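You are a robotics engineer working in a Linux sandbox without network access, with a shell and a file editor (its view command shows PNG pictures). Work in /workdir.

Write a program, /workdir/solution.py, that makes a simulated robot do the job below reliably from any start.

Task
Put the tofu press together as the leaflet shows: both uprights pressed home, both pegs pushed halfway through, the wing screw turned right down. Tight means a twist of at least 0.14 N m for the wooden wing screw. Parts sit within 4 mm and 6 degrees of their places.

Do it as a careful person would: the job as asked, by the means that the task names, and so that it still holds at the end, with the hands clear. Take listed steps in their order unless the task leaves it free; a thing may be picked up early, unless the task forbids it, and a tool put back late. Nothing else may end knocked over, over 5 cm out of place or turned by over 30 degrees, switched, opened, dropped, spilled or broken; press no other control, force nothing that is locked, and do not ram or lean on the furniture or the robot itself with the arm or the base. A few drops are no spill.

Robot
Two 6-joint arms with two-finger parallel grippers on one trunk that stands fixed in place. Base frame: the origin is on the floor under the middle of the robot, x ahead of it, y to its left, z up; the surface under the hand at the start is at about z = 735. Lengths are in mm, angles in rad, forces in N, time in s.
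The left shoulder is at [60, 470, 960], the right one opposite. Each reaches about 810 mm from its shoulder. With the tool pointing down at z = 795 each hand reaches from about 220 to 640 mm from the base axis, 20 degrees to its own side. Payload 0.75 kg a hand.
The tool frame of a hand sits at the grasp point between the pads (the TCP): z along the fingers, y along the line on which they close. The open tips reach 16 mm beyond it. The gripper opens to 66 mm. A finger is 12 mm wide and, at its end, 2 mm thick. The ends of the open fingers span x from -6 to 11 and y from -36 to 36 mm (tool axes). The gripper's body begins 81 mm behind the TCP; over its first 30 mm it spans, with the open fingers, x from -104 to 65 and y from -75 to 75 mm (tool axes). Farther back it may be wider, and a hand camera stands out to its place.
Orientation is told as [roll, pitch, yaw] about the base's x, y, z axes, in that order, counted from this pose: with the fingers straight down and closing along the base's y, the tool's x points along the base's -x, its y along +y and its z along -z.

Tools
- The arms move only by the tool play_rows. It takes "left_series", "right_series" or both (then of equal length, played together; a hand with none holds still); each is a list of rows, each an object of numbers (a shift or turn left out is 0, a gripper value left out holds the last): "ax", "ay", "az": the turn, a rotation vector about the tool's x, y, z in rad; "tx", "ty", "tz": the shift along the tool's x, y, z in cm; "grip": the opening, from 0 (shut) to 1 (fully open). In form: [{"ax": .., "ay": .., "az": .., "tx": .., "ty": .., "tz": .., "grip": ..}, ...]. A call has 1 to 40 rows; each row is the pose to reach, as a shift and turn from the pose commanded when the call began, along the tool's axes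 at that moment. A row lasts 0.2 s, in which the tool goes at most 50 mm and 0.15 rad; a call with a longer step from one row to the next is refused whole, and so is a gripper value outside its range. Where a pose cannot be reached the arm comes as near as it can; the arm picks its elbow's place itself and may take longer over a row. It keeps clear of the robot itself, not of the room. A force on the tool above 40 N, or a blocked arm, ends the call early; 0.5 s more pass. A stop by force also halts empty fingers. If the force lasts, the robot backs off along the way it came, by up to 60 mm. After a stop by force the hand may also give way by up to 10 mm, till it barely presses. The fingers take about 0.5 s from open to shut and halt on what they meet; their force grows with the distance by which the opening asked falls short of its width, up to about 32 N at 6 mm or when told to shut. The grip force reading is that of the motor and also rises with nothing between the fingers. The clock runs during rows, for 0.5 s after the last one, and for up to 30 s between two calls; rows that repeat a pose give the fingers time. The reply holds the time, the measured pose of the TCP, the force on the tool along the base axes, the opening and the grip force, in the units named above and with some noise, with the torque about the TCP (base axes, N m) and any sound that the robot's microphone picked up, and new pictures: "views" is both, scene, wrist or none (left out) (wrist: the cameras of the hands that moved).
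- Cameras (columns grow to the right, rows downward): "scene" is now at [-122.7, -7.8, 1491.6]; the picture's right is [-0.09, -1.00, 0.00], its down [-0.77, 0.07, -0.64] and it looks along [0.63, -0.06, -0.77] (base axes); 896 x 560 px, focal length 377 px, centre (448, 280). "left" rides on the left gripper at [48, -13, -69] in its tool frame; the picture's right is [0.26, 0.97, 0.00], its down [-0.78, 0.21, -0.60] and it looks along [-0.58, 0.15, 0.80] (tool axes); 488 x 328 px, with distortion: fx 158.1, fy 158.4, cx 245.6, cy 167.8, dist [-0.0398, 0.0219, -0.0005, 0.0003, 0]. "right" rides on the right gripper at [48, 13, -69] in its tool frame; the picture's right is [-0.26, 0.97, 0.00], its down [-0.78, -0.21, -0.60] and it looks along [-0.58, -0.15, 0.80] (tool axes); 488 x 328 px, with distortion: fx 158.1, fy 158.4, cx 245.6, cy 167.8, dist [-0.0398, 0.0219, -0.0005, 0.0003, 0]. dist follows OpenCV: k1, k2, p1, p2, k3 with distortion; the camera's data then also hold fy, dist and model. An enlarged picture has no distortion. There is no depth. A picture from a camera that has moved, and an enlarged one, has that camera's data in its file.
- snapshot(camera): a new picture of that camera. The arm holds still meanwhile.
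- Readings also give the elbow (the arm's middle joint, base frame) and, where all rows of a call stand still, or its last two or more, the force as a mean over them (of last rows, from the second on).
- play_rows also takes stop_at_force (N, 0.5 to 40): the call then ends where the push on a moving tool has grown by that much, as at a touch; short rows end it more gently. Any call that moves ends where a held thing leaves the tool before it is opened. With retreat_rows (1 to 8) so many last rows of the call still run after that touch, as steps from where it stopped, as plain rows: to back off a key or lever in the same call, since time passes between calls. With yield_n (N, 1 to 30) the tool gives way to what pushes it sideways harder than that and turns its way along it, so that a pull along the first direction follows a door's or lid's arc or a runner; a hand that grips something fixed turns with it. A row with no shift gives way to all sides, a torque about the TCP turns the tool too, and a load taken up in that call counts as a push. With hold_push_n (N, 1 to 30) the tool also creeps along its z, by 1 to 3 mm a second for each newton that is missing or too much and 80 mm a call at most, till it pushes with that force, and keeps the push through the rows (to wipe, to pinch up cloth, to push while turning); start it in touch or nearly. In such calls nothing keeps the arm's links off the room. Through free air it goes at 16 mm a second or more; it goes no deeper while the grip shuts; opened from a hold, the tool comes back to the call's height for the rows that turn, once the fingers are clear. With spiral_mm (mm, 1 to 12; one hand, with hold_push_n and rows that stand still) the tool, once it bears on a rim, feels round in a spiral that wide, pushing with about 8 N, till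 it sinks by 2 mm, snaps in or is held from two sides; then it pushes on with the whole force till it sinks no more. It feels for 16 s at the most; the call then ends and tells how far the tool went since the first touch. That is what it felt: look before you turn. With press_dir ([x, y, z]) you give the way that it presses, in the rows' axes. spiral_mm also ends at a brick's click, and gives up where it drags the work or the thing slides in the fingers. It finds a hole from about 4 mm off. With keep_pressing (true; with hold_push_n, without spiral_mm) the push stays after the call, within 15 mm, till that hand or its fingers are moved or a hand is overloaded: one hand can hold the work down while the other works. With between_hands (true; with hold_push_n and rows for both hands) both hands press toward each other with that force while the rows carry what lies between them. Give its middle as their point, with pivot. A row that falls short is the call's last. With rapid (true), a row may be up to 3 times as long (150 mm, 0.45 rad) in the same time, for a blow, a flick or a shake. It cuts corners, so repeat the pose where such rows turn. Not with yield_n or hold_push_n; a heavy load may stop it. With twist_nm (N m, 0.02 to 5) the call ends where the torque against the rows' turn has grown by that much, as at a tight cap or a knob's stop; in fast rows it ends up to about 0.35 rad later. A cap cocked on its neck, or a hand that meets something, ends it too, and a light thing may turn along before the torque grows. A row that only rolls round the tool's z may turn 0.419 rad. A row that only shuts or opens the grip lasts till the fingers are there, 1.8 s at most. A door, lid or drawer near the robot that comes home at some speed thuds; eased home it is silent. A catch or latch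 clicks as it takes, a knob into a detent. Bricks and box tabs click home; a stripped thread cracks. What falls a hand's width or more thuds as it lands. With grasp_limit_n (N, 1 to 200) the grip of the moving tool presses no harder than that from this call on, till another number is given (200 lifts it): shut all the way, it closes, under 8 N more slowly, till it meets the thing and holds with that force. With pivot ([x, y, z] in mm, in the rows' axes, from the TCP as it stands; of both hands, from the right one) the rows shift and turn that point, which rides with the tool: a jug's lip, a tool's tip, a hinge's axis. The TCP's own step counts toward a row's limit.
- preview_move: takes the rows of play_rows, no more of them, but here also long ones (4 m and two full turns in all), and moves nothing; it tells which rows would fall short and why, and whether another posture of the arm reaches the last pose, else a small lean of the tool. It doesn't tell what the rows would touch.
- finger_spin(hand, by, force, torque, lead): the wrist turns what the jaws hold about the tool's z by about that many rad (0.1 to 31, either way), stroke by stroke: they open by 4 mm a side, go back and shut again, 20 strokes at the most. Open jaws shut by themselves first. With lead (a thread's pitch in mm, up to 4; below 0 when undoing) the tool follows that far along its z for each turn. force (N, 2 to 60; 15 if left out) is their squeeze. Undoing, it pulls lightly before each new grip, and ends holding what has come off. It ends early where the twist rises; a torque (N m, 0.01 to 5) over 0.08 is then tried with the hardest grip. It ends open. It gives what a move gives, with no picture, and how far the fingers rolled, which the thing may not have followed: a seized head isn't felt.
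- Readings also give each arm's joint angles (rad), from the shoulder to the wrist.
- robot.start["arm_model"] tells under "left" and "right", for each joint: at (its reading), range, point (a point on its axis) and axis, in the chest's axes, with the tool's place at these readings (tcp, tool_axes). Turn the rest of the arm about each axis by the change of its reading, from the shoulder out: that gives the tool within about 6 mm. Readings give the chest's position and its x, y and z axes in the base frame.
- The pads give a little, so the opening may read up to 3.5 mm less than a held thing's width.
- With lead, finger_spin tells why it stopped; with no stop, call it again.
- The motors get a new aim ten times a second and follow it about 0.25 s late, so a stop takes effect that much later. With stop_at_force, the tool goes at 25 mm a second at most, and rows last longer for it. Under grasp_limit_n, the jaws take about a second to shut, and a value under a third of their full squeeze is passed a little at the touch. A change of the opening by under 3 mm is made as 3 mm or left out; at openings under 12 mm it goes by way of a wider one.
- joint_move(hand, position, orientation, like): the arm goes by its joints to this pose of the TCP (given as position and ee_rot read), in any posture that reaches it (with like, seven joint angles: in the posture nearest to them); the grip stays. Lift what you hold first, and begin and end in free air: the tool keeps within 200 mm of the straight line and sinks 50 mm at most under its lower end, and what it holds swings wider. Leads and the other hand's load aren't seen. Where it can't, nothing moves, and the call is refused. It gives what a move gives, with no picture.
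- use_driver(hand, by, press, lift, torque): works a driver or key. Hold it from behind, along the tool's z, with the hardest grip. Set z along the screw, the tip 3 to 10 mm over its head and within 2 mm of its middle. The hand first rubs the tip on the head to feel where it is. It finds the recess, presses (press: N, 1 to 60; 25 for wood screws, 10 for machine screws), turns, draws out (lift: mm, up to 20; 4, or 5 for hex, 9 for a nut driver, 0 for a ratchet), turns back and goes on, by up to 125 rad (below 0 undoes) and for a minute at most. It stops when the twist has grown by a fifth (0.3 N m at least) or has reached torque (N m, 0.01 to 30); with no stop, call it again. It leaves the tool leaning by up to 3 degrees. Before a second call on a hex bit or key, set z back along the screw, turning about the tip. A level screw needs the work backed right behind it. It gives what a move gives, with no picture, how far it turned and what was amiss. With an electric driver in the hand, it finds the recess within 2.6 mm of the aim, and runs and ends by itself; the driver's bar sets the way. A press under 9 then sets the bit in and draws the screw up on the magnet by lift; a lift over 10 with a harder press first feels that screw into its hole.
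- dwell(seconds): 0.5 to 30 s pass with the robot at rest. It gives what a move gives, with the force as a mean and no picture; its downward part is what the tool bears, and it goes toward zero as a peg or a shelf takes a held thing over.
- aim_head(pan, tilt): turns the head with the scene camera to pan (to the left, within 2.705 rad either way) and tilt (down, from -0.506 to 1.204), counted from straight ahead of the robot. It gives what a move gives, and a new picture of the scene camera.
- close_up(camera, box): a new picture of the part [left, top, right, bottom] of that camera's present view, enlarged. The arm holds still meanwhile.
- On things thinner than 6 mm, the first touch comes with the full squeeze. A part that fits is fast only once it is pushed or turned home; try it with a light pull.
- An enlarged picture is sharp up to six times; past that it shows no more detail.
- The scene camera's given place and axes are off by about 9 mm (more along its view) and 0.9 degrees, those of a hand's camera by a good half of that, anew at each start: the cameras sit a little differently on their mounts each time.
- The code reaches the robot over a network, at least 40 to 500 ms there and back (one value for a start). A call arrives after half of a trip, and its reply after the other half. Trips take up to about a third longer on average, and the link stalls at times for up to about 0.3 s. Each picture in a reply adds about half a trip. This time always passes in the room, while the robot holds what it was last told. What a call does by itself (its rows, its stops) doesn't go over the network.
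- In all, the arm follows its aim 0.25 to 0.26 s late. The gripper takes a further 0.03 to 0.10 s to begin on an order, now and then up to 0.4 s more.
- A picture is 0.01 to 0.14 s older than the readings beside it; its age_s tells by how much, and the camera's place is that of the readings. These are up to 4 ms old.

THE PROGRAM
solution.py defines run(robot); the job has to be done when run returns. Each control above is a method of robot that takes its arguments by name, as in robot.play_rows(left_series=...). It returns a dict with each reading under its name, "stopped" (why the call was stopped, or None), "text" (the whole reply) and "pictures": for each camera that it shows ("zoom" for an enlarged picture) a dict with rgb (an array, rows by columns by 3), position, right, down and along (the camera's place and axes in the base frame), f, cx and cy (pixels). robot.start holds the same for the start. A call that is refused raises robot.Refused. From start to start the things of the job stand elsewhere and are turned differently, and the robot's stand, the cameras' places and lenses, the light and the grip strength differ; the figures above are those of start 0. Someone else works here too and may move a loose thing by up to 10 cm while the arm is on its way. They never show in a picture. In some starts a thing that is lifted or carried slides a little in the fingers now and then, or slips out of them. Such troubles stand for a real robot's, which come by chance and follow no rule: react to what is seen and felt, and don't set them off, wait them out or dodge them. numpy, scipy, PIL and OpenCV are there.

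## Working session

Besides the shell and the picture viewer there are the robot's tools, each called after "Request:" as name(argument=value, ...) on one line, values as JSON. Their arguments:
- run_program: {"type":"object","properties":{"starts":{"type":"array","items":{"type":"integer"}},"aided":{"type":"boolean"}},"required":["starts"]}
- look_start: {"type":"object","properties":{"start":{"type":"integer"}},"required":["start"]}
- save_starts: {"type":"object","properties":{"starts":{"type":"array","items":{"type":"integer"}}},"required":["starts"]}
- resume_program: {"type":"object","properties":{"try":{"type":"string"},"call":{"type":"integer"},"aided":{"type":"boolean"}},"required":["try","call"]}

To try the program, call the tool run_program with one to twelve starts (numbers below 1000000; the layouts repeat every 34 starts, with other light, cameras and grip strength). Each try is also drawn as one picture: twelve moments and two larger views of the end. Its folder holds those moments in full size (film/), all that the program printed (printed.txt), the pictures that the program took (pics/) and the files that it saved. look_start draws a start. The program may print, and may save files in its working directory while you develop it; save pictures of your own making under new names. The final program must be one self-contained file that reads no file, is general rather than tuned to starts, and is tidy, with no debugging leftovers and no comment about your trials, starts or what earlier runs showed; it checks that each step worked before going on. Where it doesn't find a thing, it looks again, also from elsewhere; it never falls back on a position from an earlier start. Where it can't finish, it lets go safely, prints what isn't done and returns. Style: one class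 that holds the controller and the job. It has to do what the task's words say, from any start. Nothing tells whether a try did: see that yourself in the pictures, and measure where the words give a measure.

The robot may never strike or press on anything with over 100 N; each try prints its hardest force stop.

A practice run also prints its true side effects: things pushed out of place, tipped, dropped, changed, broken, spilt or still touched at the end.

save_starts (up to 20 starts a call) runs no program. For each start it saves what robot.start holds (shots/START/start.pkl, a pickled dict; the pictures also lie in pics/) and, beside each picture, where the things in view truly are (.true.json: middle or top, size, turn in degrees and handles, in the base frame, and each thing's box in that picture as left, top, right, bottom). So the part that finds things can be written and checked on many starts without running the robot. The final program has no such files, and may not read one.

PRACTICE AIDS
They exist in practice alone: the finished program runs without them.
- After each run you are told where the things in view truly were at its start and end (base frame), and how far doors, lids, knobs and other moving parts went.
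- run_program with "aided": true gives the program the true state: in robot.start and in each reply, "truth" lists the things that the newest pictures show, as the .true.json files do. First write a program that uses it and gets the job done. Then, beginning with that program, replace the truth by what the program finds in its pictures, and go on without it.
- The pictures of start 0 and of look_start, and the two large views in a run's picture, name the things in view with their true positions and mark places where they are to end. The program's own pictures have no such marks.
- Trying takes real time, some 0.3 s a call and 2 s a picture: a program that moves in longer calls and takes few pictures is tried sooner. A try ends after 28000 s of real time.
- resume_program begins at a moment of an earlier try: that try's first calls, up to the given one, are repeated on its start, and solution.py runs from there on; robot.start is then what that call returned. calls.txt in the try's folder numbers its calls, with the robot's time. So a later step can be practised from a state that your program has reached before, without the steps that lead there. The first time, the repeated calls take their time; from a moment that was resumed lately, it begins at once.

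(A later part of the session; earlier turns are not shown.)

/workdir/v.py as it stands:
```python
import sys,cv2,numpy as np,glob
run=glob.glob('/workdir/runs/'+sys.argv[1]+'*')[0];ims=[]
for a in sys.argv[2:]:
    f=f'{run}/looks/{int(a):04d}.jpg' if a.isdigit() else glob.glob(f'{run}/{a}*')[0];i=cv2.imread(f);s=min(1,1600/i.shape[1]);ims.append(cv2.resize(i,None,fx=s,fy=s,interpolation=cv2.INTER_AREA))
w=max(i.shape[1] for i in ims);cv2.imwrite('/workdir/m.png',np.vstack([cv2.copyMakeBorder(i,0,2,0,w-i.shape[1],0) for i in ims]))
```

```bash
cd /workdir; head -110 runs/029_start106/printed.txt | cut -c1-190
```

```text
  find 7 beam [ 566.9 -336.6  759.3] [-0. -0.  1.] 0.70
  find 8 plate [ 482.1 -300.1  766.3] [-0.  0.  1.] 0.90
  find 9 upright [290.7 276.4 759.8] [0.9 0.5 0. ] 0.90
  find 10 upright [353.8 270.  817.6] [0. 0. 1.] 0.89
  find 11 block [ 441.9 -532.   756. ] [-0. -1. -0.] 0.94
  find 12 wing screw [ 272.3 -423.2  762.8] [-0.6  0.8 -0.3] 0.67
  look 17 all 0.85 base 0.85 0.2/0.1 | tool 1.8/2.0
  look 19 all 0.86 base 0.86 0.1/0.0 | tool 0.3/0.4
  look 21 all 0.87 base 0.86 0.1/0.0 | tool 0.8/0.4
  look 28 all 0.80 base 0.78 0.1/0.0 | tool 3.0/4.7
  look 30 all 0.85 base 0.85 0.1/0.0 | tool 1.9/0.6
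  look 32 all 0.86 base 0.86 0.1/0.0 | tool 0.6/0.2
  base [491.4 -31.  771. ] [ 0.   0.1 -0.1  0.4 -0.1  1.7] [-1.1 -0.6  0.4  3.6 -0.9  0.7]
== ck 34 prepared t=111.5 real=249
## far long side
  plan long side left cost 3.5 direct True w10.0 pad [ 0. 48. 21.] tilt 50 (0.1s)
  plan long side left cost 3.7 direct True w10.0 pad [ 0. 48. 21.] tilt 50 (0.1s)
  look 38 all 0.83 base 0.90 0.1/0.0 | tool 2.2/0.2 | long side 1.0/0.1 0.82
  look 41 all 0.86 base 0.95 0.0/0.0 | tool 0.1/0.0 | long side 0.1/0.0 0.84
  grasp 44 left w10.0 gap 9.0 F32.4 tilt 50
  look 47 all 0.89 base 1.00 0.0/0.0 | tool 0.5/0.1 | long side 0.8/0.5 0.89
== ck 47 fetched t=131.5 real=300
  look 50 all 0.78 base 0.74 0.0/0.0 | tool 0.9/0.3 | long side 1.0/0.1 0.89
  settle 52 x2 False tol 0.5 miss 1.0
  look 54 all 0.79 base 0.76 0.0/0.0 | tool 0.4/0.1 | long side 0.4/0.3 0.87
  settle 60 x6 True tol 0.5 miss 1.3
  feed 63 8.3/0.6 6.2/0.7 2.4/0.6 0.2/0.6 F [-3.4  2.7  4.1]
  look 65 all 0.89 base 0.90 0.1/0.0 | tool 0.8/0.4 | long side 1.2/0.9 0.91
 held far long side: out 0.1 lag 0.4 aside 0.7 askew 0.5
  look 69 all 0.89 base 0.91 0.0/0.0 | tool 0.6/0.4 | long side 0.3/0.4 0.85
 DONE far long side: out -0.0 lag 0.1 aside 0.8 askew 0.2
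== ck 69  t=169.7 real=410
## near long side
  plan long side left cost 2.1 direct True w10.0 pad [ 0.  0. 21.] tilt 40 (0.1s)
  look 74 all 0.86 base 0.99 0.1/0.0 | tool 0.6/0.3 | long side 1.0/0.3 0.81
  look 77 all 0.85 base 1.00 0.0/0.0 | tool 0.6/0.2 | long side 0.1/0.0 0.80
  settle 80 x3 True tol 1.0 miss 1.2
  grasp 81 left w10.0 gap 9.0 F33.0 tilt 40
  look 84 all 0.90 base 0.99 0.0/0.0 | tool 0.1/0.4 | long side 0.4/0.4 0.86
== ck 84 fetched t=197.1 real=472
   STOPPED 85 play_rows stopped in row 5 (left hand): the held thing left the tool; the commanded pose is now the measured one
near long side: the left arm was stopped: stopped in row 5 (left hand): the held thing left the tool; the commanded pose is now the measured one
== ck 85 trouble t=201.0 real=480
  forget long side
  best_match 89 base 0.85
  find 89 long side NONE
  look 92 all 0.91 base 0.93 0.6/0.1 | tool 0.3/0.3
  find 94 long side NONE
  look 99 all 0.86 base 0.90 0.3/0.1 | tool 0.4/0.1
  find 102 long side [ 620.9 -348.6  769.5] [-0.5  0.1  0.9] 0.49
  plan long side right cost 2.0 direct True w10.0 pad [ 0.  0. 21.] tilt 46 (0.1s)
  look 108 all 0.58 base 0.99 0.6/0.0 | tool 0.5/0.1 | long side 6.3/4.0 0.50
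  settle 110 x2 False tol 2.0 miss 2.5
  look 112 all 0.58 base 0.99 0.1/0.0 | tool 1.2/0.1 | long side 1.3/0.1 0.48
near long side: the fingers missed the long side
== ck 115 trouble t=270.1 real=636
  best_match 120 base 0.85
  forget long side
  find 120 long side NONE
  look 123 all 0.91 base 0.93 0.4/0.1 | tool 0.3/0.3
  find 125 long side NONE
  look 130 all 0.85 base 0.88 0.3/0.1 | tool 0.5/0.1
  find 133 long side NONE
near long side: no long side is in sight that could be taken
== ck 135 trouble t=317.4 real=736
  best_match 137 base 0.84
  find 137 long side NONE
  look 140 all 0.91 base 0.94 0.6/0.1 | tool 0.3/0.3
  find 142 long side NONE
  look 147 all 0.85 base 0.90 0.1/0.0 | tool 0.3/0.1
  find 149 long side NONE
near long side: no long side is in sight that could be taken
== ck 151 trouble t=356.9 real=819
  best_match 153 base 0.85
  find 153 long side NONE
  look 156 all 0.91 base 0.93 0.7/0.2 | tool 0.2/0.3
  find 158 long side NONE
  look 163 all 0.84 base 0.87 0.3/0.1 | tool 0.5/0.1
  find 166 long side NONE
near long side: no long side is in sight that could be taken
== ck 168 trouble t=399.0 real=904
  best_match 170 base 0.85
  find 170 long side NONE
  look 173 all 0.91 base 0.93 0.7/0.1 | tool 0.2/0.2
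  find 175 long side NONE
  look 180 all 0.85 base 0.88 0.3/0.1 | tool 0.6/0.1
  find 183 long side [ 617.6 -316.4  771.9] [ 0.7 -0.2 -0.7] 0.36
  plan long side right cost 9.4 direct False w10.0 pad [  0. -76. -14.] tilt 51 (0.1s)
  look 189 all 0.75 base 0.98 0.3/0.0 | tool 0.2/0.0 | long side 27.5/27.0 0.40
near long side: the long side is not where it was
== ck 189 trouble t=452.9 real=1009
  best_match 194 base 0.85
  forget long side
  find 194 long side NONE
  look 197 all 0.92 base 0.93 0.7/0.2 | tool 0.2/0.2
  find 199 long side NONE
  look 204 all 0.86 base 0.89 0.3/0.1 | tool 0.4/0.1
  find 207 long side [ 617.7 -345.7  773.9] [-0.5  0.1  0.9] 0.46
  plan long side right cost 1.9 direct True w10.0 pad [ 0.  0. 21.] tilt 43 (0.1s)
  look 213 all 0.66 base 0.99 0.4/0.0 | tool 0.7/0.1 | long side 11.3/10.4 0.49
near long side: the long side is not where it was
== ck 213 trouble t=520.7 real=1129
  best_match 218 base 0.86
  forget long side
  find 218 long side NONE
  look 221 all 0.91 base 0.93 0.5/0.1 | tool 0.1/0.2
  find 223 long side NONE
  look 228 all 0.85 base 0.89 0.3/0.1 | tool 0.3/0.1
  find 231 long side [ 612.8 -315.2  772.6] [ 0.6 -0.1 -0.8] 0.42
  plan long side right cost 9.0 direct False w10.0 pad [  0.  48. -21.] tilt 47 (0.1s)
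```

View /workdir/runs/029_start106/film.png

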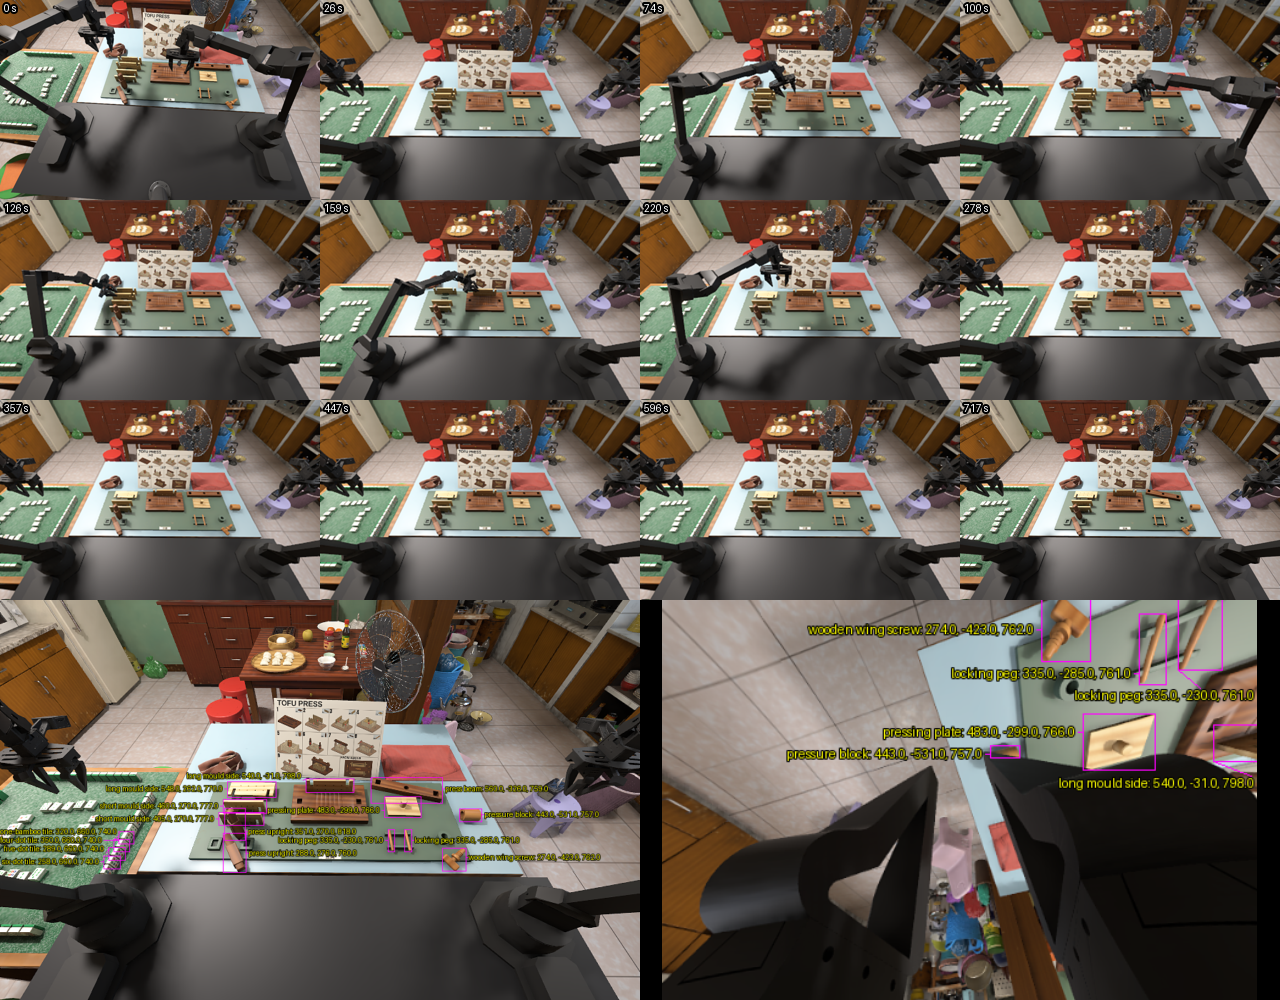

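```bash
cd /workdir; cat src/d_vision.py; ls runs/029_start106/pics | head -70 | tr '\n' ' '; sed -n 84,104p runs/029_start106/calls.txt | cut -c1-150
```

```text
# ---------------------------------------------------------------- fitting shapes to pictures
# Cameras and things are frames: a pose relative to a parent frame, with a prior belief.

CONTRASTS = np.array([[1 / 3, 1 / 3, 1 / 3], [1.7, -1.7, 0], [0.6, 0.6, -1.2]], np.float32)


def frame(local, parent=None, shape=None, name=""):
    return Record(local=np.array(local, float), parent=parent, shape=shape, name=name)


def world(node):
    return node.local if node.parent is None else world(node.parent) @ node.local


def attach(node, parent):
    """Gives a frame another parent and leaves it where it is."""
    node.local = world(node) if parent is None else inverse(world(parent)) @ world(node)
    node.parent = parent


def among(node, nodes):
    return any(node is other for other in nodes)


def sliding(shift, angle=None):
    """The covariance of a pose that may have slid and turned on a level top."""
    return np.diag(np.r_[shift, shift, 0.02 * shift, np.array([0.01, 0.01, 1]) * (angle or 0.4 * shift) * DEG] ** 2)


def swinging(part, shift, angle):
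    """The covariance of a held part that may have slid between the pads, or swung about them."""
    lever = np.eye(6)
    lever[:3, 3:] = -cross_matrix(part.local[:3, 3] - PAD)
    return lever @ np.diag(np.r_[shift, 0.7, shift, np.array([1.5, angle, 1.5]) * DEG] ** 2) @ lever.T


def lineage(node):
    return [] if node is None else [node] + lineage(node.parent)


def camera_pose(picture):
    axes = np.array([picture["right"], picture["down"], picture["along"]], float).T
    return pose(picture["position"], Rotation.from_matrix(axes).as_matrix())


def new_view(picture, eye):
    """A picture, also as lightness and two colour contrasts, with the frame of its camera."""
    rgb = np.asarray(picture["rgb"])[..., :3]
    smooth = cv2.GaussianBlur(rgb.astype(np.float32), (0, 0), 0.8)
    return Record(rgb=rgb, smooth=smooth, image=cv2.transform(np.log(smooth + 25), CONTRASTS), eye=eye,
                  f=float(picture["f"]), centre=np.array([picture["cx"], picture["cy"]], float) - 0.5,
                  size=np.array(rgb.shape[1::-1]), slopes={})


def project(view, points, eye=None):
    local = carry(inverse(world(view.eye) if eye is None else eye), points)
    depth = np.maximum(local[..., 2], 1.0)
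    return view.centre + view.f * local[..., :2] / depth[..., None], local[..., 2]


def ray_to_level(view, pixels, level):
    eye = world(view.eye)
    pixels = np.asarray(pixels, float)
    rays = np.concatenate([(pixels - view.centre) / view.f, np.ones(pixels.shape[:-1] + (1,))], -1)
    rays = rays @ eye[:3, :3].T
    return eye[:3, 3] + rays * ((level - eye[2, 3]) / rays[..., 2:])


def solids_of(nodes):
    """All solids of these frames as arrays in the base frame."""
    rows = [(world(n) @ place, half, round_, id(n)) for n in nodes
            for place, half, round_ in n.shape.solids]
    places = np.array([r[0] for r in rows]).reshape(-1, 4, 4)
    return Record(axes=places[:, :3, :3], centre=places[:, :3, 3],
                  half=np.array([r[1] for r in rows]).reshape(-1, 3),
                  round=np.array([r[2] for r in rows], bool), owner=np.array([r[3] for r in rows]))


def hidden(points, eye, solids, grow):
    """Which points are behind one of the solids, each grown by its margin."""
    out = np.zeros(len(points), bool)
    if not len(points) or not len(solids.half):
        return out
    rays = eye - points
    spans = np.linalg.norm(rays, axis=1)
    rays = rays / spans[:, None]
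    half = np.maximum(solids.half + np.reshape(grow, (-1, 1)), 0.01)
    offset = eye - solids.centre
    miss = (offset ** 2).sum(1) - (rays @ offset.T) ** 2
    i, k = np.nonzero(miss < (half ** 2).sum(1))
    start = np.einsum("nij,ni->nj", solids.axes[k], points[i] - solids.centre[k])
    way = np.einsum("nij,ni->nj", solids.axes[k], rays[i])
    way = np.where(np.abs(way) < 1e-9, 1e-9, way)
    one, two = (-half[k] - start) / way, (half[k] - start) / way
    enter, leave = np.minimum(one, two).max(1), np.maximum(one, two).min(1)
    a, b = (way[:, :2] ** 2).sum(1), (way[:, :2] * start[:, :2]).sum(1)
    root = b * b - a * ((start[:, :2] ** 2).sum(1) - half[k, 0] ** 2)
    chord = np.sqrt(np.maximum(root, 0))
    enter = np.where(solids.round[k], np.maximum(enter, (-b - chord) / a), enter)
    leave = np.where(solids.round[k], np.minimum(leave, (-b + chord) / a), leave)
    out[i[(leave > enter + 1e-6) & (leave > 1.0) & (enter < spans[i] - 5)]] = True
    return out


def outline_of(shape, eye):
    """The edge points that face a camera at eye (shape's axes): points, tangents, weights, outward."""
    e = shape.edges
    axis, tangent, first, second = e[:, :3], e[:, 3:6], e[:, 6:9], e[:, 9:12]
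    radius, weight, side = e[:, 12], e[:, 13], e[:, 14]
    ray = unit(eye - axis)
    facing = np.c_[(ray * first).sum(1), (ray * second).sum(1)]
    across = unit(np.cross(tangent, ray))
    middle = unit(first + second)
    across *= np.where(side != 0, side, np.sign((across * middle).sum(1)))[:, None]
    crease = (facing.min(1) > 0) & (side == 0)
    rounded = crease & (radius > 0)
    keep = ((facing.max(1) > 0.08) | (side != 0)) & (np.abs((ray * tangent).sum(1)) < 0.95)
    keep &= ~(rounded & (facing.min(1) < 0.15))
    points = axis + radius[:, None] * np.where(crease[:, None], middle, across)
    weight = weight * np.where(rounded, 0.15 / np.maximum(radius, 1.0) ** 2, 1.0)
    index = np.nonzero(keep)[0]
    return Record(points=points[keep], tangent=tangent[keep], weight=weight[keep],
                  outward=across[keep], rim=~crease[keep], index=index)


def visible_edges(view, node, solids, margin=1.0):
    place, eye = world(node), world(view.eye)[:3, 3]
    o = outline_of(node.shape, carry(inverse(place), eye))
    points = carry(place, o.points)
    pixels, depth = project(view, points)
    keep = (depth > 15) & (pixels > 4).all(1) & (pixels < view.size - 5).all(1)
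    keep[keep] = ~hidden(points[keep], eye, solids, np.where(solids.owner == id(node), -0.9, margin))
    along = unit(project(view, points[keep] + 0.5 * o.tangent[keep] @ place[:3, :3].T)[0] - pixels[keep])
    normal = np.c_[along[:, 1], -along[:, 0]]
    outward = project(view, points[keep] + 0.5 * o.outward[keep] @ place[:3, :3].T)[0] - pixels[keep]
    normal *= np.where((normal * outward).sum(1) < 0, -1, 1)[:, None]
    return Record(view=view, node=node, local=o.points[keep], pixels=pixels[keep], normal=normal,
                  weight=o.weight[keep], scale=view.f / depth[keep], rim=o.rim[keep],
                  index=o.index[keep])


def sample(image, pixels):
    pixels = np.asarray(pixels, np.float32)
    flat = pixels.reshape(-1, 2)
    count = len(flat)
    flat = np.vstack([flat, np.zeros((-count % 512, 2), np.float32)]).reshape(-1, 512, 2)
    if not count:
        return np.zeros(pixels.shape[:-1] + image.shape[2:], np.float32)
    out = cv2.remap(image, flat, None, cv2.INTER_LINEAR, borderMode=cv2.BORDER_REPLICATE)
    return out.reshape((-1,) + image.shape[2:])[:count].reshape(pixels.shape[:-1] + image.shape[2:])


def find_edges(edges, reach):
    """Looks across each edge sample, reach mm either way, for the likeliest step in the picture."""
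    window = np.clip(reach * edges.scale, 2.0, 40)
    steps = np.arange(-int(window.max()) - 5, int(window.max()) + 6)
    line = edges.pixels[:, None] + steps[None, :, None] * edges.normal[:, None]
    along = (edges.normal[:, ::-1] * [1, -1])[:, None] * np.clip(0.7 * edges.scale, 0.8, 2)[:, None, None]
    profile = sum(sample(edges.view.smooth, line + k * along) for k in (-1, 0, 1)) / 3
    tones = np.log(profile + 25) @ CONTRASTS.T
    slope = np.linalg.norm(tones[:, 2:] - tones[:, :-2], axis=2)[:, 2:-2] / 2
    before, here, after = slope[:, :-2], slope[:, 1:-1], slope[:, 2:]
    steps = steps[4:-4]
    peak = (here >= before) & (here > after) & (here > 0.018) & (np.abs(steps) <= window[:, None] + 0.5)
    merit = peak * here / (here + 0.06) * np.exp(-(steps / window[:, None]) ** 2)
    best = merit.argmax(1)
    i = np.arange(len(best))
    near = profile[i[:, None], best[:, None] + 4 + np.arange(-3, 4)]
    change = np.diff(near, axis=1) @ CONTRASTS.T
    change = np.maximum((change * change[:, 2:4].sum(1, keepdims=True)).sum(2), 0) ** 2 + 1e-9
    edges.offset = steps[best] + change @ np.arange(-2.5, 3) / change.sum(1)
    edges.strength = np.where(merit[i, best] > 0, here[i, best] / (here[i, best] + 0.04), 0.0)
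    edges.target = edges.pixels + edges.offset[:, None] * edges.normal


def edge_rows(edges, free):
    """How far each sample lies from its match, and how that changes with each free frame."""
    eye = world(edges.view.eye)
    points = carry(world(edges.node), edges.local)
    pixels, depth = project(edges.view, points)
    miss = ((edges.target - pixels) * edges.normal).sum(1)
    lean = ((pixels - edges.view.centre) * edges.normal).sum(1)
    slope = (np.c_[edges.view.f * edges.normal, -lean] / depth[:, None]) @ eye[:3, :3].T
    rows = np.zeros((len(miss), 6 * len(free)))
    for k, node in enumerate(free):
        sign = among(node, lineage(edges.node)) - among(node, lineage(edges.view.eye))
        if sign:
            outer = np.eye(3) if node.parent is None else world(node.parent)[:3, :3]
            lever = np.cross(points - world(node)[:3, 3], slope)
            rows[:, 6 * k:6 * k + 6] = sign * np.c_[slope @ outer, lever @ outer]
    return miss, rows


def fit(views, things, blockers, beliefs, reaches=(4, 2.5, 1.5, 1.0)):
    """Moves the frames in beliefs, (frame, expected pose, information), till the edges of the
    things lie on those in the pictures. Tells the covariance and how well each thing matches."""
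    free = [b[0] for b in beliefs]
    groups, normal = [], np.eye(6 * len(free))
    for reach in reaches:
        solids = solids_of(blockers)
        groups = [visible_edges(v, t, solids, 1.0 + 0.3 * reach) for v in views for t in things]
        groups = [g for g in groups if len(g.pixels)]
        for g in groups:
            find_edges(g, reach)
        for tight in (0.5, 0.35, 0.25):
            normal, pull = np.zeros((6 * len(free),) * 2), np.zeros(6 * len(free))
            for k, (node, expected, information) in enumerate(beliefs):
                part = slice(6 * k, 6 * k + 6)
                normal[part, part] += information
                pull[part] += information @ gap(node.local, expected)
            for g in groups:
                miss, rows = edge_rows(g, free)
                width = np.maximum(tight * reach * g.scale, 0.5)
                noise = 0.5 ** 2 + (0.35 * g.scale) ** 2 + 0.3 * width ** 2
                weight = g.weight * g.strength / (1 + (miss / width) ** 2) ** 1.5 / noise * 0.5
                normal += rows.T @ (rows * weight[:, None])
                pull += rows.T @ (miss * weight)
                g.miss = miss
            if free:
                step = np.linalg.solve(normal, pull)
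                for k, node in enumerate(free):
                    node.local = nudge(node.local, step[6 * k:6 * k + 6])
    matched, seen = {}, {}
    for g in groups:
        good = (g.strength > 0) * np.exp(-(g.miss / np.maximum(0.9 * g.scale, 1.2)) ** 2)
        matched[id(g.node)] = matched.get(id(g.node), 0) + (good * g.weight).sum()
        seen[id(g.node)] = seen.get(id(g.node), 0) + g.weight.sum()
    return Record(covariance=np.linalg.inv(normal),
                  seen=lambda node: seen.get(id(node), 0),
                  share=lambda *nodes: (sum(matched.get(id(n), 0) for n in nodes)
                                        / max(sum(seen.get(id(n), 0) for n in nodes), 8)))


def slope_maps(view, blur):
    """The strength of the picture's edges by direction, smeared over so many pixels."""
    if blur not in view.slopes:
        dx, dy = (cv2.Sobel(view.image, cv2.CV_32F, *d, scale=1 / 8) for d in ((1, 0), (0, 1)))
        xx, yy, xy = (dx * dx).sum(2), (dy * dy).sum(2), (dx * dy).sum(2)
        size = np.sqrt(xx + yy)
        bearing = 0.5 * np.arctan2(2 * xy, xx - yy)
        size = np.clip((size - 0.015) / 0.06, 0, 1)
        disc = cv2.getStructuringElement(cv2.MORPH_ELLIPSE, (2 * (blur // 2) + 1,) * 2)
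        maps = []
        for k in range(8):
            layer = size * np.maximum(np.cos(2 * (bearing - k * np.pi / 8)), 0) ** 3
            layer = cv2.dilate(cv2.blur(layer.astype(np.float32), (3, 3)), disc)
            maps.append(cv2.GaussianBlur(layer, (0, 0), 0.5 * blur))
        view.slopes[blur] = np.array(maps)
    return view.slopes[blur]


def edge_score(view, blur, pixels, normal):
    """The edge strength under samples at these pixels (any leading axes), none outside the picture."""
    maps = slope_maps(view, blur)
    layer = np.round(np.arctan2(normal[..., 1], normal[..., 0]) * 8 / np.pi).astype(int) % 8
    u, v = np.round(pixels[..., 0]).astype(int), np.round(pixels[..., 1]).astype(int)
    inside = (u >= 0) & (v >= 0) & (u < view.size[0]) & (v < view.size[1])
    return maps[layer, v.clip(0, view.size[1] - 1), u.clip(0, view.size[0] - 1)] * inside


def search(views, things, blockers, node, covariance, tries=1500):
    """Moves one frame to where the things' edges match best, within the given spread."""
    solids = solids_of(blockers)
    groups = [visible_edges(v, t, solids, 2.0) for v in views for t in things]
    stride = 1 + sum(len(g.pixels) for g in groups) // 450
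    chance = np.random.default_rng(0)
    root = np.linalg.cholesky(covariance + 1e-10 * np.eye(6))
    start, origin = node.local.copy(), world(node)[:3, 3]
    outer = np.eye(3) if node.parent is None else world(node.parent)[:3, :3]
    pool = np.zeros((1, 6))
    for width, blur in ((1.0, 7), (0.4, 5), (0.2, 3), (0.1, 3)):
        draws = pool[chance.integers(len(pool), size=tries)] + width * chance.standard_normal((tries, 6))
        draws[:len(pool)] = pool
        steps = draws @ root.T
        turns, shifts = turn(steps[:, 3:] @ outer.T), steps[:, :3] @ outer.T
        score, total = np.zeros(tries), 1e-6
        for g in groups:
            sign = among(node, lineage(g.node)) - among(node, lineage(g.view.eye))
            if not sign or not len(g.pixels):
                continue
            points = carry(world(g.node), g.local[::stride]) - origin
            if sign > 0:
                points = points @ turns.transpose(0, 2, 1) + shifts[:, None]
            else:
                points = (points - shifts[:, None]) @ turns
            pixels = project(g.view, points + origin)[0]
            score += edge_score(g.view, blur, pixels, g.normal[::stride]) @ g.weight[::stride]
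            total += g.weight[::stride].sum()
        score = score / total - 0.004 * (draws ** 2).sum(1)
        pool = draws[np.argsort(-score)[:12]]
    node.local = nudge(start, root @ pool[0])

000_left.json 000_left.png 000_right.json 000_right.png 000_scene.json 000_scene.png 004_scene.json 004_scene.png 005_zoom.json 005_zoom.png 006_zoom.json 006_zoom.png 007_zoom.json 007_zoom.png 009_zoom.json 009_zoom.png 010_zoom.json 010_zoom.png 012_zoom.json 012_zoom.png 014_zoom.json 014_zoom.png 016_zoom.json 016_zoom.png 017_zoom.json 017_zoom.png 020_zoom.json 020_zoom.png 023_zoom.json 023_zoom.png 024_zoom.json 024_zoom.png 027_zoom.json 027_zoom.png 030_zoom.json 030_zoom.png 035_zoom.json 035_zoom.png 038_zoom.json 038_zoom.png 039_zoom.json 039_zoom.png 042_zoom.json 042_zoom.png 045_zoom.json 045_zoom.png 052_zoom.json 052_zoom.png 053_zoom.json 053_zoom.png 055_zoom.json 055_zoom.png 056_zoom.json 056_zoom.png 062_zoom.json 062_zoom.png 063_zoom.json 063_zoom.png 067_zoom.json 067_zoom.png 068_zoom.json 068_zoom.png 071_zoom.json 071_zoom.png 072_zoom.json 072_zoom.png 084_zoom.json 084_zoom.png 085_zoom.json 085_zoom.png 84 197.8 s close_up
85 201.0 s play_rows
86 206.1 s play_rows
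87 207.1 s joint_move
88 207.3 s close_up
89 207.8 s close_up
90 214.9 s play_rows
91 220.0 s play_rows
92 220.3 s close_up
93 220.8 s close_up
94 221.3 s close_up
95 228.3 s play_rows
96 229.3 s joint_move
97 230.5 s play_rows
98 235.1 s play_rows
99 235.4 s close_up
100 236.0 s close_up
101 236.4 s close_up
102 240.0 s close_up
103 247.2 s play_rows
104 248.2 s joint_move
```

```bash
cd /workdir; ls runs/029_start106/looks | tr '\n' ' '; python3 v.py 029_start106 89 94
```

```text
0017.jpg 0019.jpg 0021.jpg 0028.jpg 0030.jpg 0032.jpg 0038.jpg 0041.jpg 0047.jpg 0050.jpg 0054.jpg 0065.jpg 0069.jpg 0074.jpg 0077.jpg 0084.jpg 0089.jpg 0092.jpg 0094.jpg 0099.jpg 0102.jpg 0108.jpg 0112.jpg 0120.jpg 0123.jpg 0125.jpg 0130.jpg 0133.jpg 0137.jpg 0140.jpg 0142.jpg 0147.jpg 0149.jpg 0153.jpg 0156.jpg 0158.jpg 0163.jpg 0166.jpg 0170.jpg 0173.jpg 0175.jpg 0180.jpg 0183.jpg 0189.jpg 0194.jpg 0197.jpg 0199.jpg 0204.jpg 0207.jpg 0213.jpg 0218.jpg 0221.jpg 0223.jpg 0228.jpg 0231.jpg 0237.jpg 0241.jpg 0244.jpg 0246.jpg 0251.jpg 0253.jpg 0257.jpg 0260.jpg 0262.jpg 0267.jpg 0270.jpg 0276.jpg 0280.jpg 
```

View /workdir/m.png

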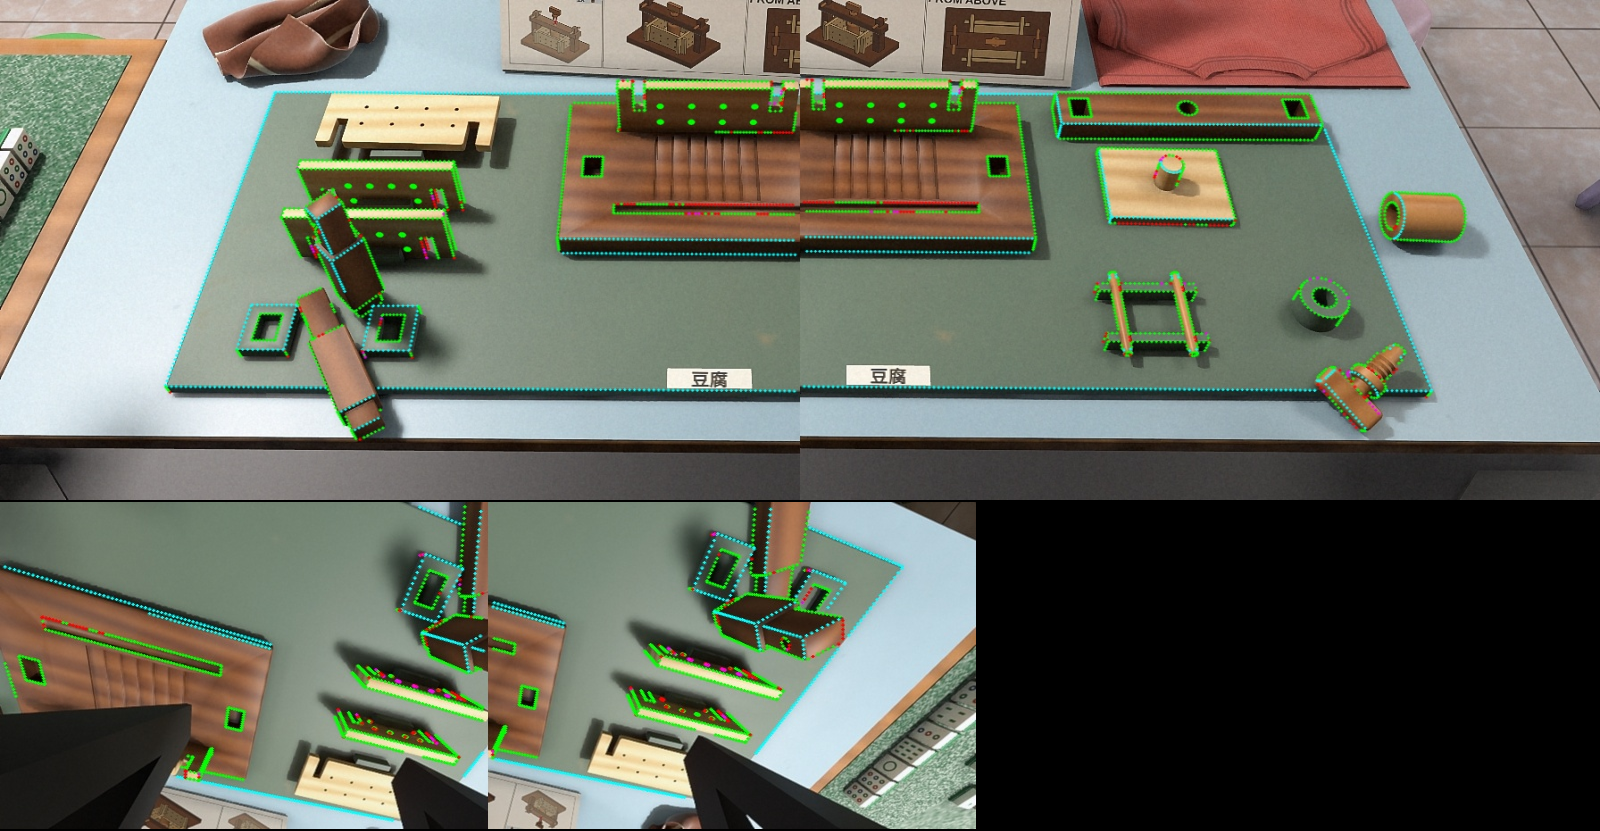

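```bash
cd /workdir; grep -v "^  look.*base [0-9.]* 0\.[0-9]/" runs/029_start109/printed.txt | grep -v "settle\|== ck.*fetched\|held " | cut -c1-165 | sed -n '8,175p'
```

```text
== ck 34 prepared t=111.5 real=248
## far long side
  plan long side left cost 14.2 direct False w10.0 pad [ 0.  0. 21.] tilt 30 (0.1s)
  plan long side left cost 16.8 direct False w14.6 pad [ -4.  -77.7  27. ] tilt 40 (0.0s)
  grasp 46 left w10.0 gap 9.1 F30.7 tilt 30
  meet cost 13.9 w14.6 pad [ -4.  -77.7  27. ] at [407.9 -11.6 849.5] (0.3s)
  grasp 62 right w14.6 gap 13.5 F30.7 tilt 75
  feed 84 8.3/0.6 6.0/0.8 5.4/0.7 3.9/1.1 1.2/1.0 0.2/0.9 F [-5.  -5.9  4.3]
 DONE far long side: out -0.5 lag -0.3 aside 0.9 askew 0.2
== ck 90  t=206.3 real=519
## near long side
  plan long side left cost 7.7 direct True w14.6 pad [-4.  77.7 27. ] tilt 30 (0.0s)
  grasp 101 left w14.6 gap 13.5 F30.9 tilt 30
  feed 121 8.6/1.3 5.7/0.7 2.1/1.0 -0.4/1.1 F [0.5 0.  4. ]
  look 127 all 0.87 base 0.92 1.2/0.1 | tool 2.0/0.3 | long side 1.0/0.4 0.83
 DONE near long side: out -0.5 lag -0.4 aside 1.2 askew 0.5
== ck 127  t=270.3 real=683
## left short side
  plan short side left cost 4.4 direct True w10.0 pad [  0.   0. -23.] tilt 50 (0.1s)
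  plan short side left cost 4.3 direct True w10.0 pad [  0.   0. -23.] tilt 50 (0.1s)
  grasp 138 left w10.0 gap 8.8 F31.4 tilt 50
  feed 156 62.8/0.7 57.5/0.8 51.6/1.2 F [-4.4  4.4  2.5]
  feed 162 51.5/1.6 38.0/0.6 30.9/0.6 26.6/0.5 19.1/1.6 F [-11.4  13.1   2.7]
  feed 166 19.0/1.2 6.8/1.7 0.0/1.0 F [-10.1  12.2   6.1]
 DONE left short side: out -0.0 lag 0.4 aside 1.7 askew 0.5
== ck 172  t=337.4 real=860
## right short side
  plan short side left cost 8.9 direct False w10.0 pad [  0. -32. -18.] tilt 30 (1.8s)
  grasp 182 left w10.0 gap 8.8 F30.7 tilt 30
  meet cost 9.1 w10.0 pad [  0.   0. -18.] at [416.7 -56.9 857.6] (0.3s)
  grasp 199 right w10.0 gap 8.8 F30.8 tilt 30
  feed 217 63.3/0.2 60.2/0.9 57.4/0.8 53.2/1.3 F [2.7 2.1 3.1]
  feed 223 53.0/1.0 42.3/0.5 32.0/0.1 26.1/1.0 21.9/0.7 F [2.9 3.5 2.6]
  feed 228 21.7/0.5 10.7/1.0 2.4/1.3 0.3/1.2 F [0.  1.4 4. ]
 DONE right short side: out -0.6 lag -0.3 aside 0.6 askew 0.3
== ck 234  t=455.6 real=1121
## plate
  plan plate right cost 9.0 direct True w21.6 pad [ 0.  0. 13.] tilt 40 (0.2s)
plate: the plate is not where it was
== ck 238 trouble t=464.1 real=1140
  best_match 242 base 0.96
  forget plate
  find 243 plate [ 565.4 -271.4  765.8] [-0. -0.  1.] 0.88
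  plan plate right cost 8.9 direct True w21.6 pad [ 0.  0. 13.] tilt 40 (0.2s)
  grasp 252 right w21.6 gap 20.8 F31.2 tilt 40
  feed 268 62.8/0.8 62.1/1.2 62.4/1.8 55.3/1.9 54.8/0.6 F [-13.3  -9.2   1.2]
  feed 276 65.6/0.6 62.0/1.8 58.5/1.6 52.7/1.9 F [-14.2  -9.3   0.6]
  feed 284 52.6/2.3 41.2/1.0 30.1/1.1 20.0/0.9 15.7/0.9 13.5/0.9 10.9/0.8 F [-1.9 -1.9  3.1]
  best_match 290 plate 0.95
 DONE plate: out -0.4 lag 0.1 aside 1.1 askew 0.7
== ck 292  t=545.8 real=1320
## block
  plan block right cost 3.9 direct True w44.0 pad [ 0.  0. 15.] tilt 40 (0.6s)
  grasp 301 right w44.0 gap 42.1 F30.8 tilt 40
  feed 316 53.5/0.6 47.3/1.2 43.1/1.2 F [1.2 1.7 3.6]
  feed 322 42.7/0.9 30.7/2.2 26.2/1.2 21.8/1.4 18.1/0.8 F [-10.2 -10.3   3.7]
  feed 327 17.5/0.5 5.4/1.3 1.1/1.7 1.3/1.8 F [-3.3 -2.3  4.6]
 DONE block: out 0.1 lag 0.3 aside 2.2 askew 0.4
== ck 333  t=614.9 real=1479
## left upright
  plan upright left cost 3.2 direct True w32.0 pad [ 0.  0. 10.] tilt 24 (0.1s)
  plan upright left cost 4.5 direct True w32.0 pad [ 0.  0. 10.] tilt 40 (0.0s)
  grasp 345 left w32.0 gap 31.2 F30.6 tilt 25
  feed 366 20.8/0.4 19.7/0.2 16.5/0.1 17.3/1.5 17.2/1.6 17.1/1.5 17.1/1.5 F [-2.9  2.3  5.3]
  feed 379 21.2/0.1 18.8/0.6 17.9/1.2 16.4/0.3 16.6/0.9 16.5/1.0 16.5/1.0 16.4/1.0 F [-11.3   5.    5.6]
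  feed 392 20.5/0.9 20.5/0.6 16.5/0.6 16.1/0.3 16.2/0.3 11.7/0.5 11.4/0.5 F [0.  0.2 3.1]
  feed 399 11.2/0.3 5.2/0.4 4.9/0.5 3.8/0.4 1.2/0.4 1.1/0.3 F [-1.9  1.2  3.2]
   SOUND 405 heard: snap
 DONE left upright: out 0.3 lag 0.4 aside 0.5 askew 0.4
== ck 409  t=732.2 real=1776
## right upright
  plan upright left cost 9.0 direct False w32.0 pad [ 0.  0. 10.] tilt 20 (0.3s)
  grasp 421 left w32.0 gap 30.9 F30.9 tilt 20
  meet cost 8.9 w18.0 pad [ 0.  0. 38.] at [417.   15.7 865.3] (0.3s)
  grasp 437 right w18.0 gap 16.9 F30.8 tilt 60
  feed 460 21.2/0.4 18.8/1.5 18.7/2.0 18.8/2.1 18.7/2.8 18.7/3.0 F [-1.4 -0.5  7.8]
  feed 477 21.5/0.5 19.7/1.1 18.4/1.1 17.8/0.7 17.6/1.1 17.4/1.1 17.4/1.8 17.4/1.8 F [-7.9 -5.3  5.1]
  feed 490 22.1/0.4 19.1/0.2 17.7/1.0 17.6/1.3 17.3/1.7 17.4/2.3 17.1/2.2 F [-1.8  0.5  6.6]
  feed 503 20.7/0.9 18.6/1.6 17.3/1.0 17.3/0.5 17.3/0.5 17.2/0.7 17.2/1.1 F [-3.  -1.2  6.7]
  feed 516 21.1/1.0 18.0/0.3 17.4/1.0 13.5/1.5 9.0/1.8 F [-2.2 -2.   3.6]
  feed 520 8.7/1.6 2.1/1.4 1.6/0.6 F [-8.5 -7.7  5.1]
   SOUND 525 heard: snap
 DONE right upright: out 0.1 lag 0.2 aside 0.6 askew 0.7
== ck 529  t=923.9 real=2223
## beam
  plan beam right cost 18.5 direct False w44.0 pad [0. 0. 2.] tilt 20 (0.2s)
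  grasp 539 right w44.0 gap 46.0 F31.0 tilt 23
  meet cost 12.7 w44.0 pad [ 0. 75.  2.] at [442.1  -7.8 865.2] (0.3s)
  grasp 557 left w44.0 gap 43.4 F31.0 tilt 68
  feed 574 48.7/0.7 44.9/0.2 42.2/0.6 38.9/0.7 F [-7.2  4.5  3. ]
  feed 582 38.9/0.7 28.7/0.6 19.1/0.4 8.4/0.4 2.9/0.3 1.0/0.2 0.6/0.2 F [1.  0.4 3.4]
 DONE beam: out -0.0 lag 0.2 aside 0.1 askew 0.6
== ck 588  t=1033.1 real=2366
## left peg
  plan peg right cost 9.0 direct False w8.0 pad [0. 0. 9.] tilt 10 (3.4s)
  plan peg right cost 9.1 direct False w8.0 pad [0. 0. 9.] tilt 10 (2.8s)
  grasp 600 right w8.0 gap 7.3 F31.2 tilt 10
  meet cost 9.1 w8.0 pad [  0.   0. -34.] at [445.7  64.3 857.5] (2.7s)
  grasp 615 left w8.0 gap 7.3 F31.6 tilt 79
  feed 641 54.8/0.5 52.5/0.7 52.4/1.6 52.0/2.1 50.5/2.7 50.4/2.5 50.2/2.6 49.4/3.0 49.3/2.9 48.7/3.1 48.5/2.9 48.3/2.8 48.1/2.9 47.7/2.9 F [-4.5  1.   0. ]
  look 643 all 0.87 base 0.96 2.0/0.9 | tool 0.4/0.0 | upright 0.0/0.0 0.36 | peg 0.2/0.1 0.96
  feed 656 54.7/0.7 51.3/0.7 51.1/1.8 50.4/1.9 50.3/2.1 50.2/2.3 49.4/2.3 49.3/2.2 49.3/2.3 48.9/2.4 48.6/2.6 F [-4.   1.   2.3]
  look 658 all 0.88 base 0.96 2.0/0.5 | tool 0.2/0.0 | upright 0.0/0.1 0.99 | peg 0.2/0.1 0.97
  feed 666 55.3/1.0 52.4/0.2 51.8/1.1 51.6/1.6 51.4/1.7 51.1/3.0 51.0/4.7 F [-7.3  4.2  1.2]
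  look 668 all 0.90 base 0.96 1.3/0.2 | tool 0.3/0.0 | upright 0.1/0.1 0.97 | peg 0.4/0.4 0.97
  feed 682 54.7/1.4 52.6/2.6 52.6/3.0 52.3/3.3 51.2/4.2 51.3/4.2 51.1/4.7 50.7/5.1 50.4/6.0 F [-7.   5.1  3.1]
  look 684 all 0.90 base 0.95 1.6/0.4 | tool 0.0/0.0 | upright 0.1/0.1 0.98 | peg 0.4/0.6 0.95
  feed 704 55.1/0.8 52.8/1.8 52.5/2.3 52.4/3.0 51.2/3.9 51.0/3.8 50.2/3.3 50.0/3.2 49.7/3.4 48.6/3.8 48.4/3.7 47.6/3.5 47.4/3.7 47.2/3.9 47.2/3.5 47.2/3.4 F [-3.3  3
  look 706 all 0.89 base 0.97 2.5/1.0 | tool 0.2/0.0 | upright 0.1/0.1 1.00 | peg 0.4/0.1 0.94
  feed 719 55.3/0.7 52.5/1.5 51.8/0.2 51.7/1.0 51.5/2.1 50.5/2.5 50.1/2.5 49.7/2.7 49.2/2.8 48.8/2.5 F [-9.3  9.4  2.8]
  look 721 all 0.90 base 0.97 2.7/0.7 | tool 0.2/0.0 | upright 0.0/0.1 0.95 | peg 0.4/0.3 0.95
  feed 734 55.1/1.2 53.0/2.2 52.6/2.8 52.1/3.7 51.2/4.7 51.0/5.3 50.4/5.9 50.4/6.1 50.2/6.3 49.9/6.6 49.4/7.1 F [-7.9  7.3  2.7]
  look 736 all 0.89 base 0.96 2.5/0.7 | tool 0.2/0.0 | upright 0.1/0.2 0.99 | peg 1.0/0.7 0.88
  feed 751 55.6/1.3 53.5/0.8 52.9/0.4 52.2/1.5 52.1/1.8 51.5/2.1 51.0/2.9 49.1/3.1 49.1/3.9 49.0/4.0 48.8/4.2 48.7/4.4 F [-5.2  3.6  1. ]
  look 753 all 0.89 base 0.96 2.9/1.0 | tool 0.4/0.1 | upright 0.1/0.2 0.87 | peg 1.1/0.5 0.78
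  feed 768 55.0/0.7 53.3/2.7 53.1/3.2 51.5/4.1 51.3/4.5 50.8/5.0 49.3/5.3 48.8/5.6 48.9/5.8 48.7/6.0 48.5/6.2 F [-5.6  3.4  2.3]
  look 770 all 0.84 base 0.90 3.5/1.1 | tool 0.2/0.0 | upright 0.1/0.3 0.89 | peg 0.8/1.1 0.70
left peg: the peg does not go in
== ck 770 trouble t=1331.5 real=2882
  best_match 773 peg 0.93
  best_match 775 base 0.93
  feed 791 54.6/1.1 51.2/1.3 47.9/1.7 43.6/2.2 F [-11.6   9.2   3.4]
  feed 796 43.6/2.2 31.4/3.7 16.7/7.7 -2.8/16.6 F [-10.   10.1   4.6]
  look 803 all 0.84 base 0.95 26.8/10.6 | peg 15.4/0.5 0.40 | upright 0.4/0.7 0.97
left peg: the peg is not where it should be
== ck 803 trouble t=1382.0 real=3021
  best_match 805 base 0.92
  best_match 806 peg 0.48
 PUSH left peg: out -11.3 lag -11.3 aside 0.5 askew 1.0
left peg: the left peg is out of reach
== ck 807 trouble t=1382.0 real=3033
  best_match 809 base 0.93
  best_match 810 peg 0.45
 PUSH left peg: out -11.6 lag -11.5 aside 0.6 askew 0.6
left peg: the left peg is out of reach
== ck 811 trouble t=1382.0 real=3044
  best_match 813 base 0.93
  best_match 814 peg 0.46
  best_match 820 peg 0.57
  best_match 828 peg 0.49
 PUSH left peg: out -28.5 lag -28.4 aside 0.6 askew 0.8
left peg: the left peg is out of reach
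== ck 831 trouble t=1420.6 real=3106
  best_match 833 base 0.93
  best_match 834 peg 0.52
 PUSH left peg: out -18.6 lag -18.6 aside 0.6 askew 0.2
left peg: the left peg is out of reach
== ck 835 trouble t=1420.6 real=3117
  best_match 837 base 0.93
  best_match 838 peg 0.57
 PUSH left peg: out -26.8 lag -26.8 aside 0.6 askew 0.2
left peg: the left peg is out of reach
== ck 839 trouble t=1420.6 real=3129
  best_match 841 base 0.93
  best_match 842 peg 0.48
 PUSH left peg: out -18.2 lag -18.2 aside 0.6 askew 0.0
left peg: the left peg is out of reach
== ck 843 trouble t=1420.6 real=3141
  best_match 845 base 0.93
  best_match 846 peg 0.62
  best_match 852 peg 0.50
  best_match 860 peg 0.45
  forget peg
  find 861 peg [ 748.8 -344.6  742.2] [ 0.1  1.  -0.1] 0.30
  best_match 862 peg 0.46
  forget peg
  plan peg right cost 9.6 direct False w8.0 pad [0. 0. 9.] tilt 10 (2.9s)
  plan peg left cost inf direct True w8.0 pad [  0.   0. -34.] tilt 84 (2.4s)
```

```bash
cd /workdir; grep -v "^  look.*base [0-9.]* 0\.[0-9]/" runs/029_start114/printed.txt | grep -v "settle\|== ck.*fetched\|held " | cut -c1-165 | awk '/## wing screw/{f=1} f' | tail -62
```

```text
  grasp 953 left w15.0 gap 13.0 F25.9 tilt 50
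  ahead 16
  stroke 954 65 halted False out 5.2 head 17 base -0.3 Tz 0.23 gap 12.9
  grasp 969 right w54.0 gap 52.9 F26.1 tilt 70
  stroke 970 15 halted False out 4.8 head 2 base -0.2 Tz 0.27 gap 52.9
  grasp 979 right w15.0 gap 13.0 F23.5 tilt 50
  ahead 24
  stroke 980 50 halted False out 3.9 head -74 base -0.3 Tz 0.22 gap 13.0
  grasp 997 left w15.0 gap 13.0 F26.0 tilt 50
  ahead 24
  stroke 998 65 halted False out 2.8 head -165 base -0.3 Tz 0.21 gap 12.9
  grasp 1014 right w54.0 gap 53.1 F26.4 tilt 70
  stroke 1015 10 halted False out 2.7 head -173 base -0.2 Tz 0.24 gap 53.1
  grasp 1026 right w15.0 gap 13.0 F25.6 tilt 50
  ahead 24
  stroke 1027 60 halted False out 1.4 head 102 base -0.3 Tz 0.15 gap 12.9
  grasp 1046 left w15.0 gap 12.9 F26.0 tilt 50
  ahead 16
  stroke 1047 36 halted False out 0.8 head 48 base -0.2 Tz -0.06 gap 12.9
  stroke 1050 9 halted False out 0.7 head 40 base -0.3 Tz 0.09 gap 12.9
  stroke 1053 9 halted False out 0.5 head 31 base -0.3 Tz 0.18 gap 12.9
  stroke 1056 9 halted False out 0.3 head 22 base -0.3 Tz 0.31 gap 12.9
  grasp 1072 right w54.0 gap 52.9 F25.7 tilt 70
  stroke 1073 9 halted False out 0.1 head 13 base -0.2 Tz 0.41 gap 52.9
  stroke 1076 5 halted False out 0.2 head 9 base -0.3 Tz 0.47 gap 52.9
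  stroke 1079 5 halted False out 0.4 head 4 base -0.3 Tz 0.46 gap 52.9
  grasp 1092 right w15.0 gap 23.2 F26.5 tilt 50
  ahead 24
  stroke 1093 9 halted False out -0.0 head -28 base -0.3 Tz 1.11 gap 22.1
wing screw: the base is not where it was
== ck 1097 trouble t=1959.5 real=4031
  best_match 1102 base 0.23
  best_match 1102 base 0.91
  best_match 1103 wing screw 0.85
== ck 1104 wind t=1971.3 real=4070
  grasp 1114 left w54.0 gap 52.9 F26.6 tilt 50
  stroke 1115 9 halted False out 0.7 head -23 base -16.8 Tz 0.90 gap 53.2
  look 1119 all 0.77 base 0.89 3.0/4.5 | tool 0.4/0.1 | wing screw 0.0/6.0 0.71 | beam 0.3/0.2 0.93
 DONE wing screw: out 0.7 lag 0.7 aside 0.3 askew 0.1
== ck 1119  t=2001.4 real=4133
## left peg
 DONE left peg: out 0.3 lag 0.4 aside 0.8 askew 0.9
== ck 1123  t=2013.7 real=4156
## right peg
 PUSH right peg: out 3.7 lag 3.8 aside 0.9 askew 1.9
  grasp 1136 right w8.0 gap 7.4 F25.6 tilt 32
 DONE right peg: out 1.2 lag 1.4 aside 0.6 askew 2.1
== ck 1144  t=2051.9 real=4236
The tofu press is put together.
 END far long side: out -0.7 lag -0.5 aside 0.8 askew 0.3
 END near long side: out -1.1 lag -0.9 aside 0.9 askew 0.2
 END left short side: out -0.8 lag -0.6 aside 0.9 askew 0.3
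 END right short side: out -0.8 lag -0.7 aside 0.6 askew 0.2
 END plate: out -0.5 lag 0.3 aside 0.4 askew 0.9
 END block: out -0.5 lag -0.3 aside 1.1 askew 0.5
 END left upright: out 0.1 lag 0.1 aside 0.6 askew 0.3
 END right upright: out -0.3 lag -0.3 aside 0.5 askew 0.2
 END beam: out -0.2 lag 0.2 aside 0.4 askew 0.5
 END left peg: out 0.2 lag 0.3 aside 1.0 askew 1.0
 END right peg: out 1.0 lag 1.2 aside 0.6 askew 2.2
 END wing screw: out 0.5 lag 0.5 aside 0.1 askew 0.1
base [587.1  18.9 771.2] -21.3 t=2051.9 calls 1145 real=4239
```

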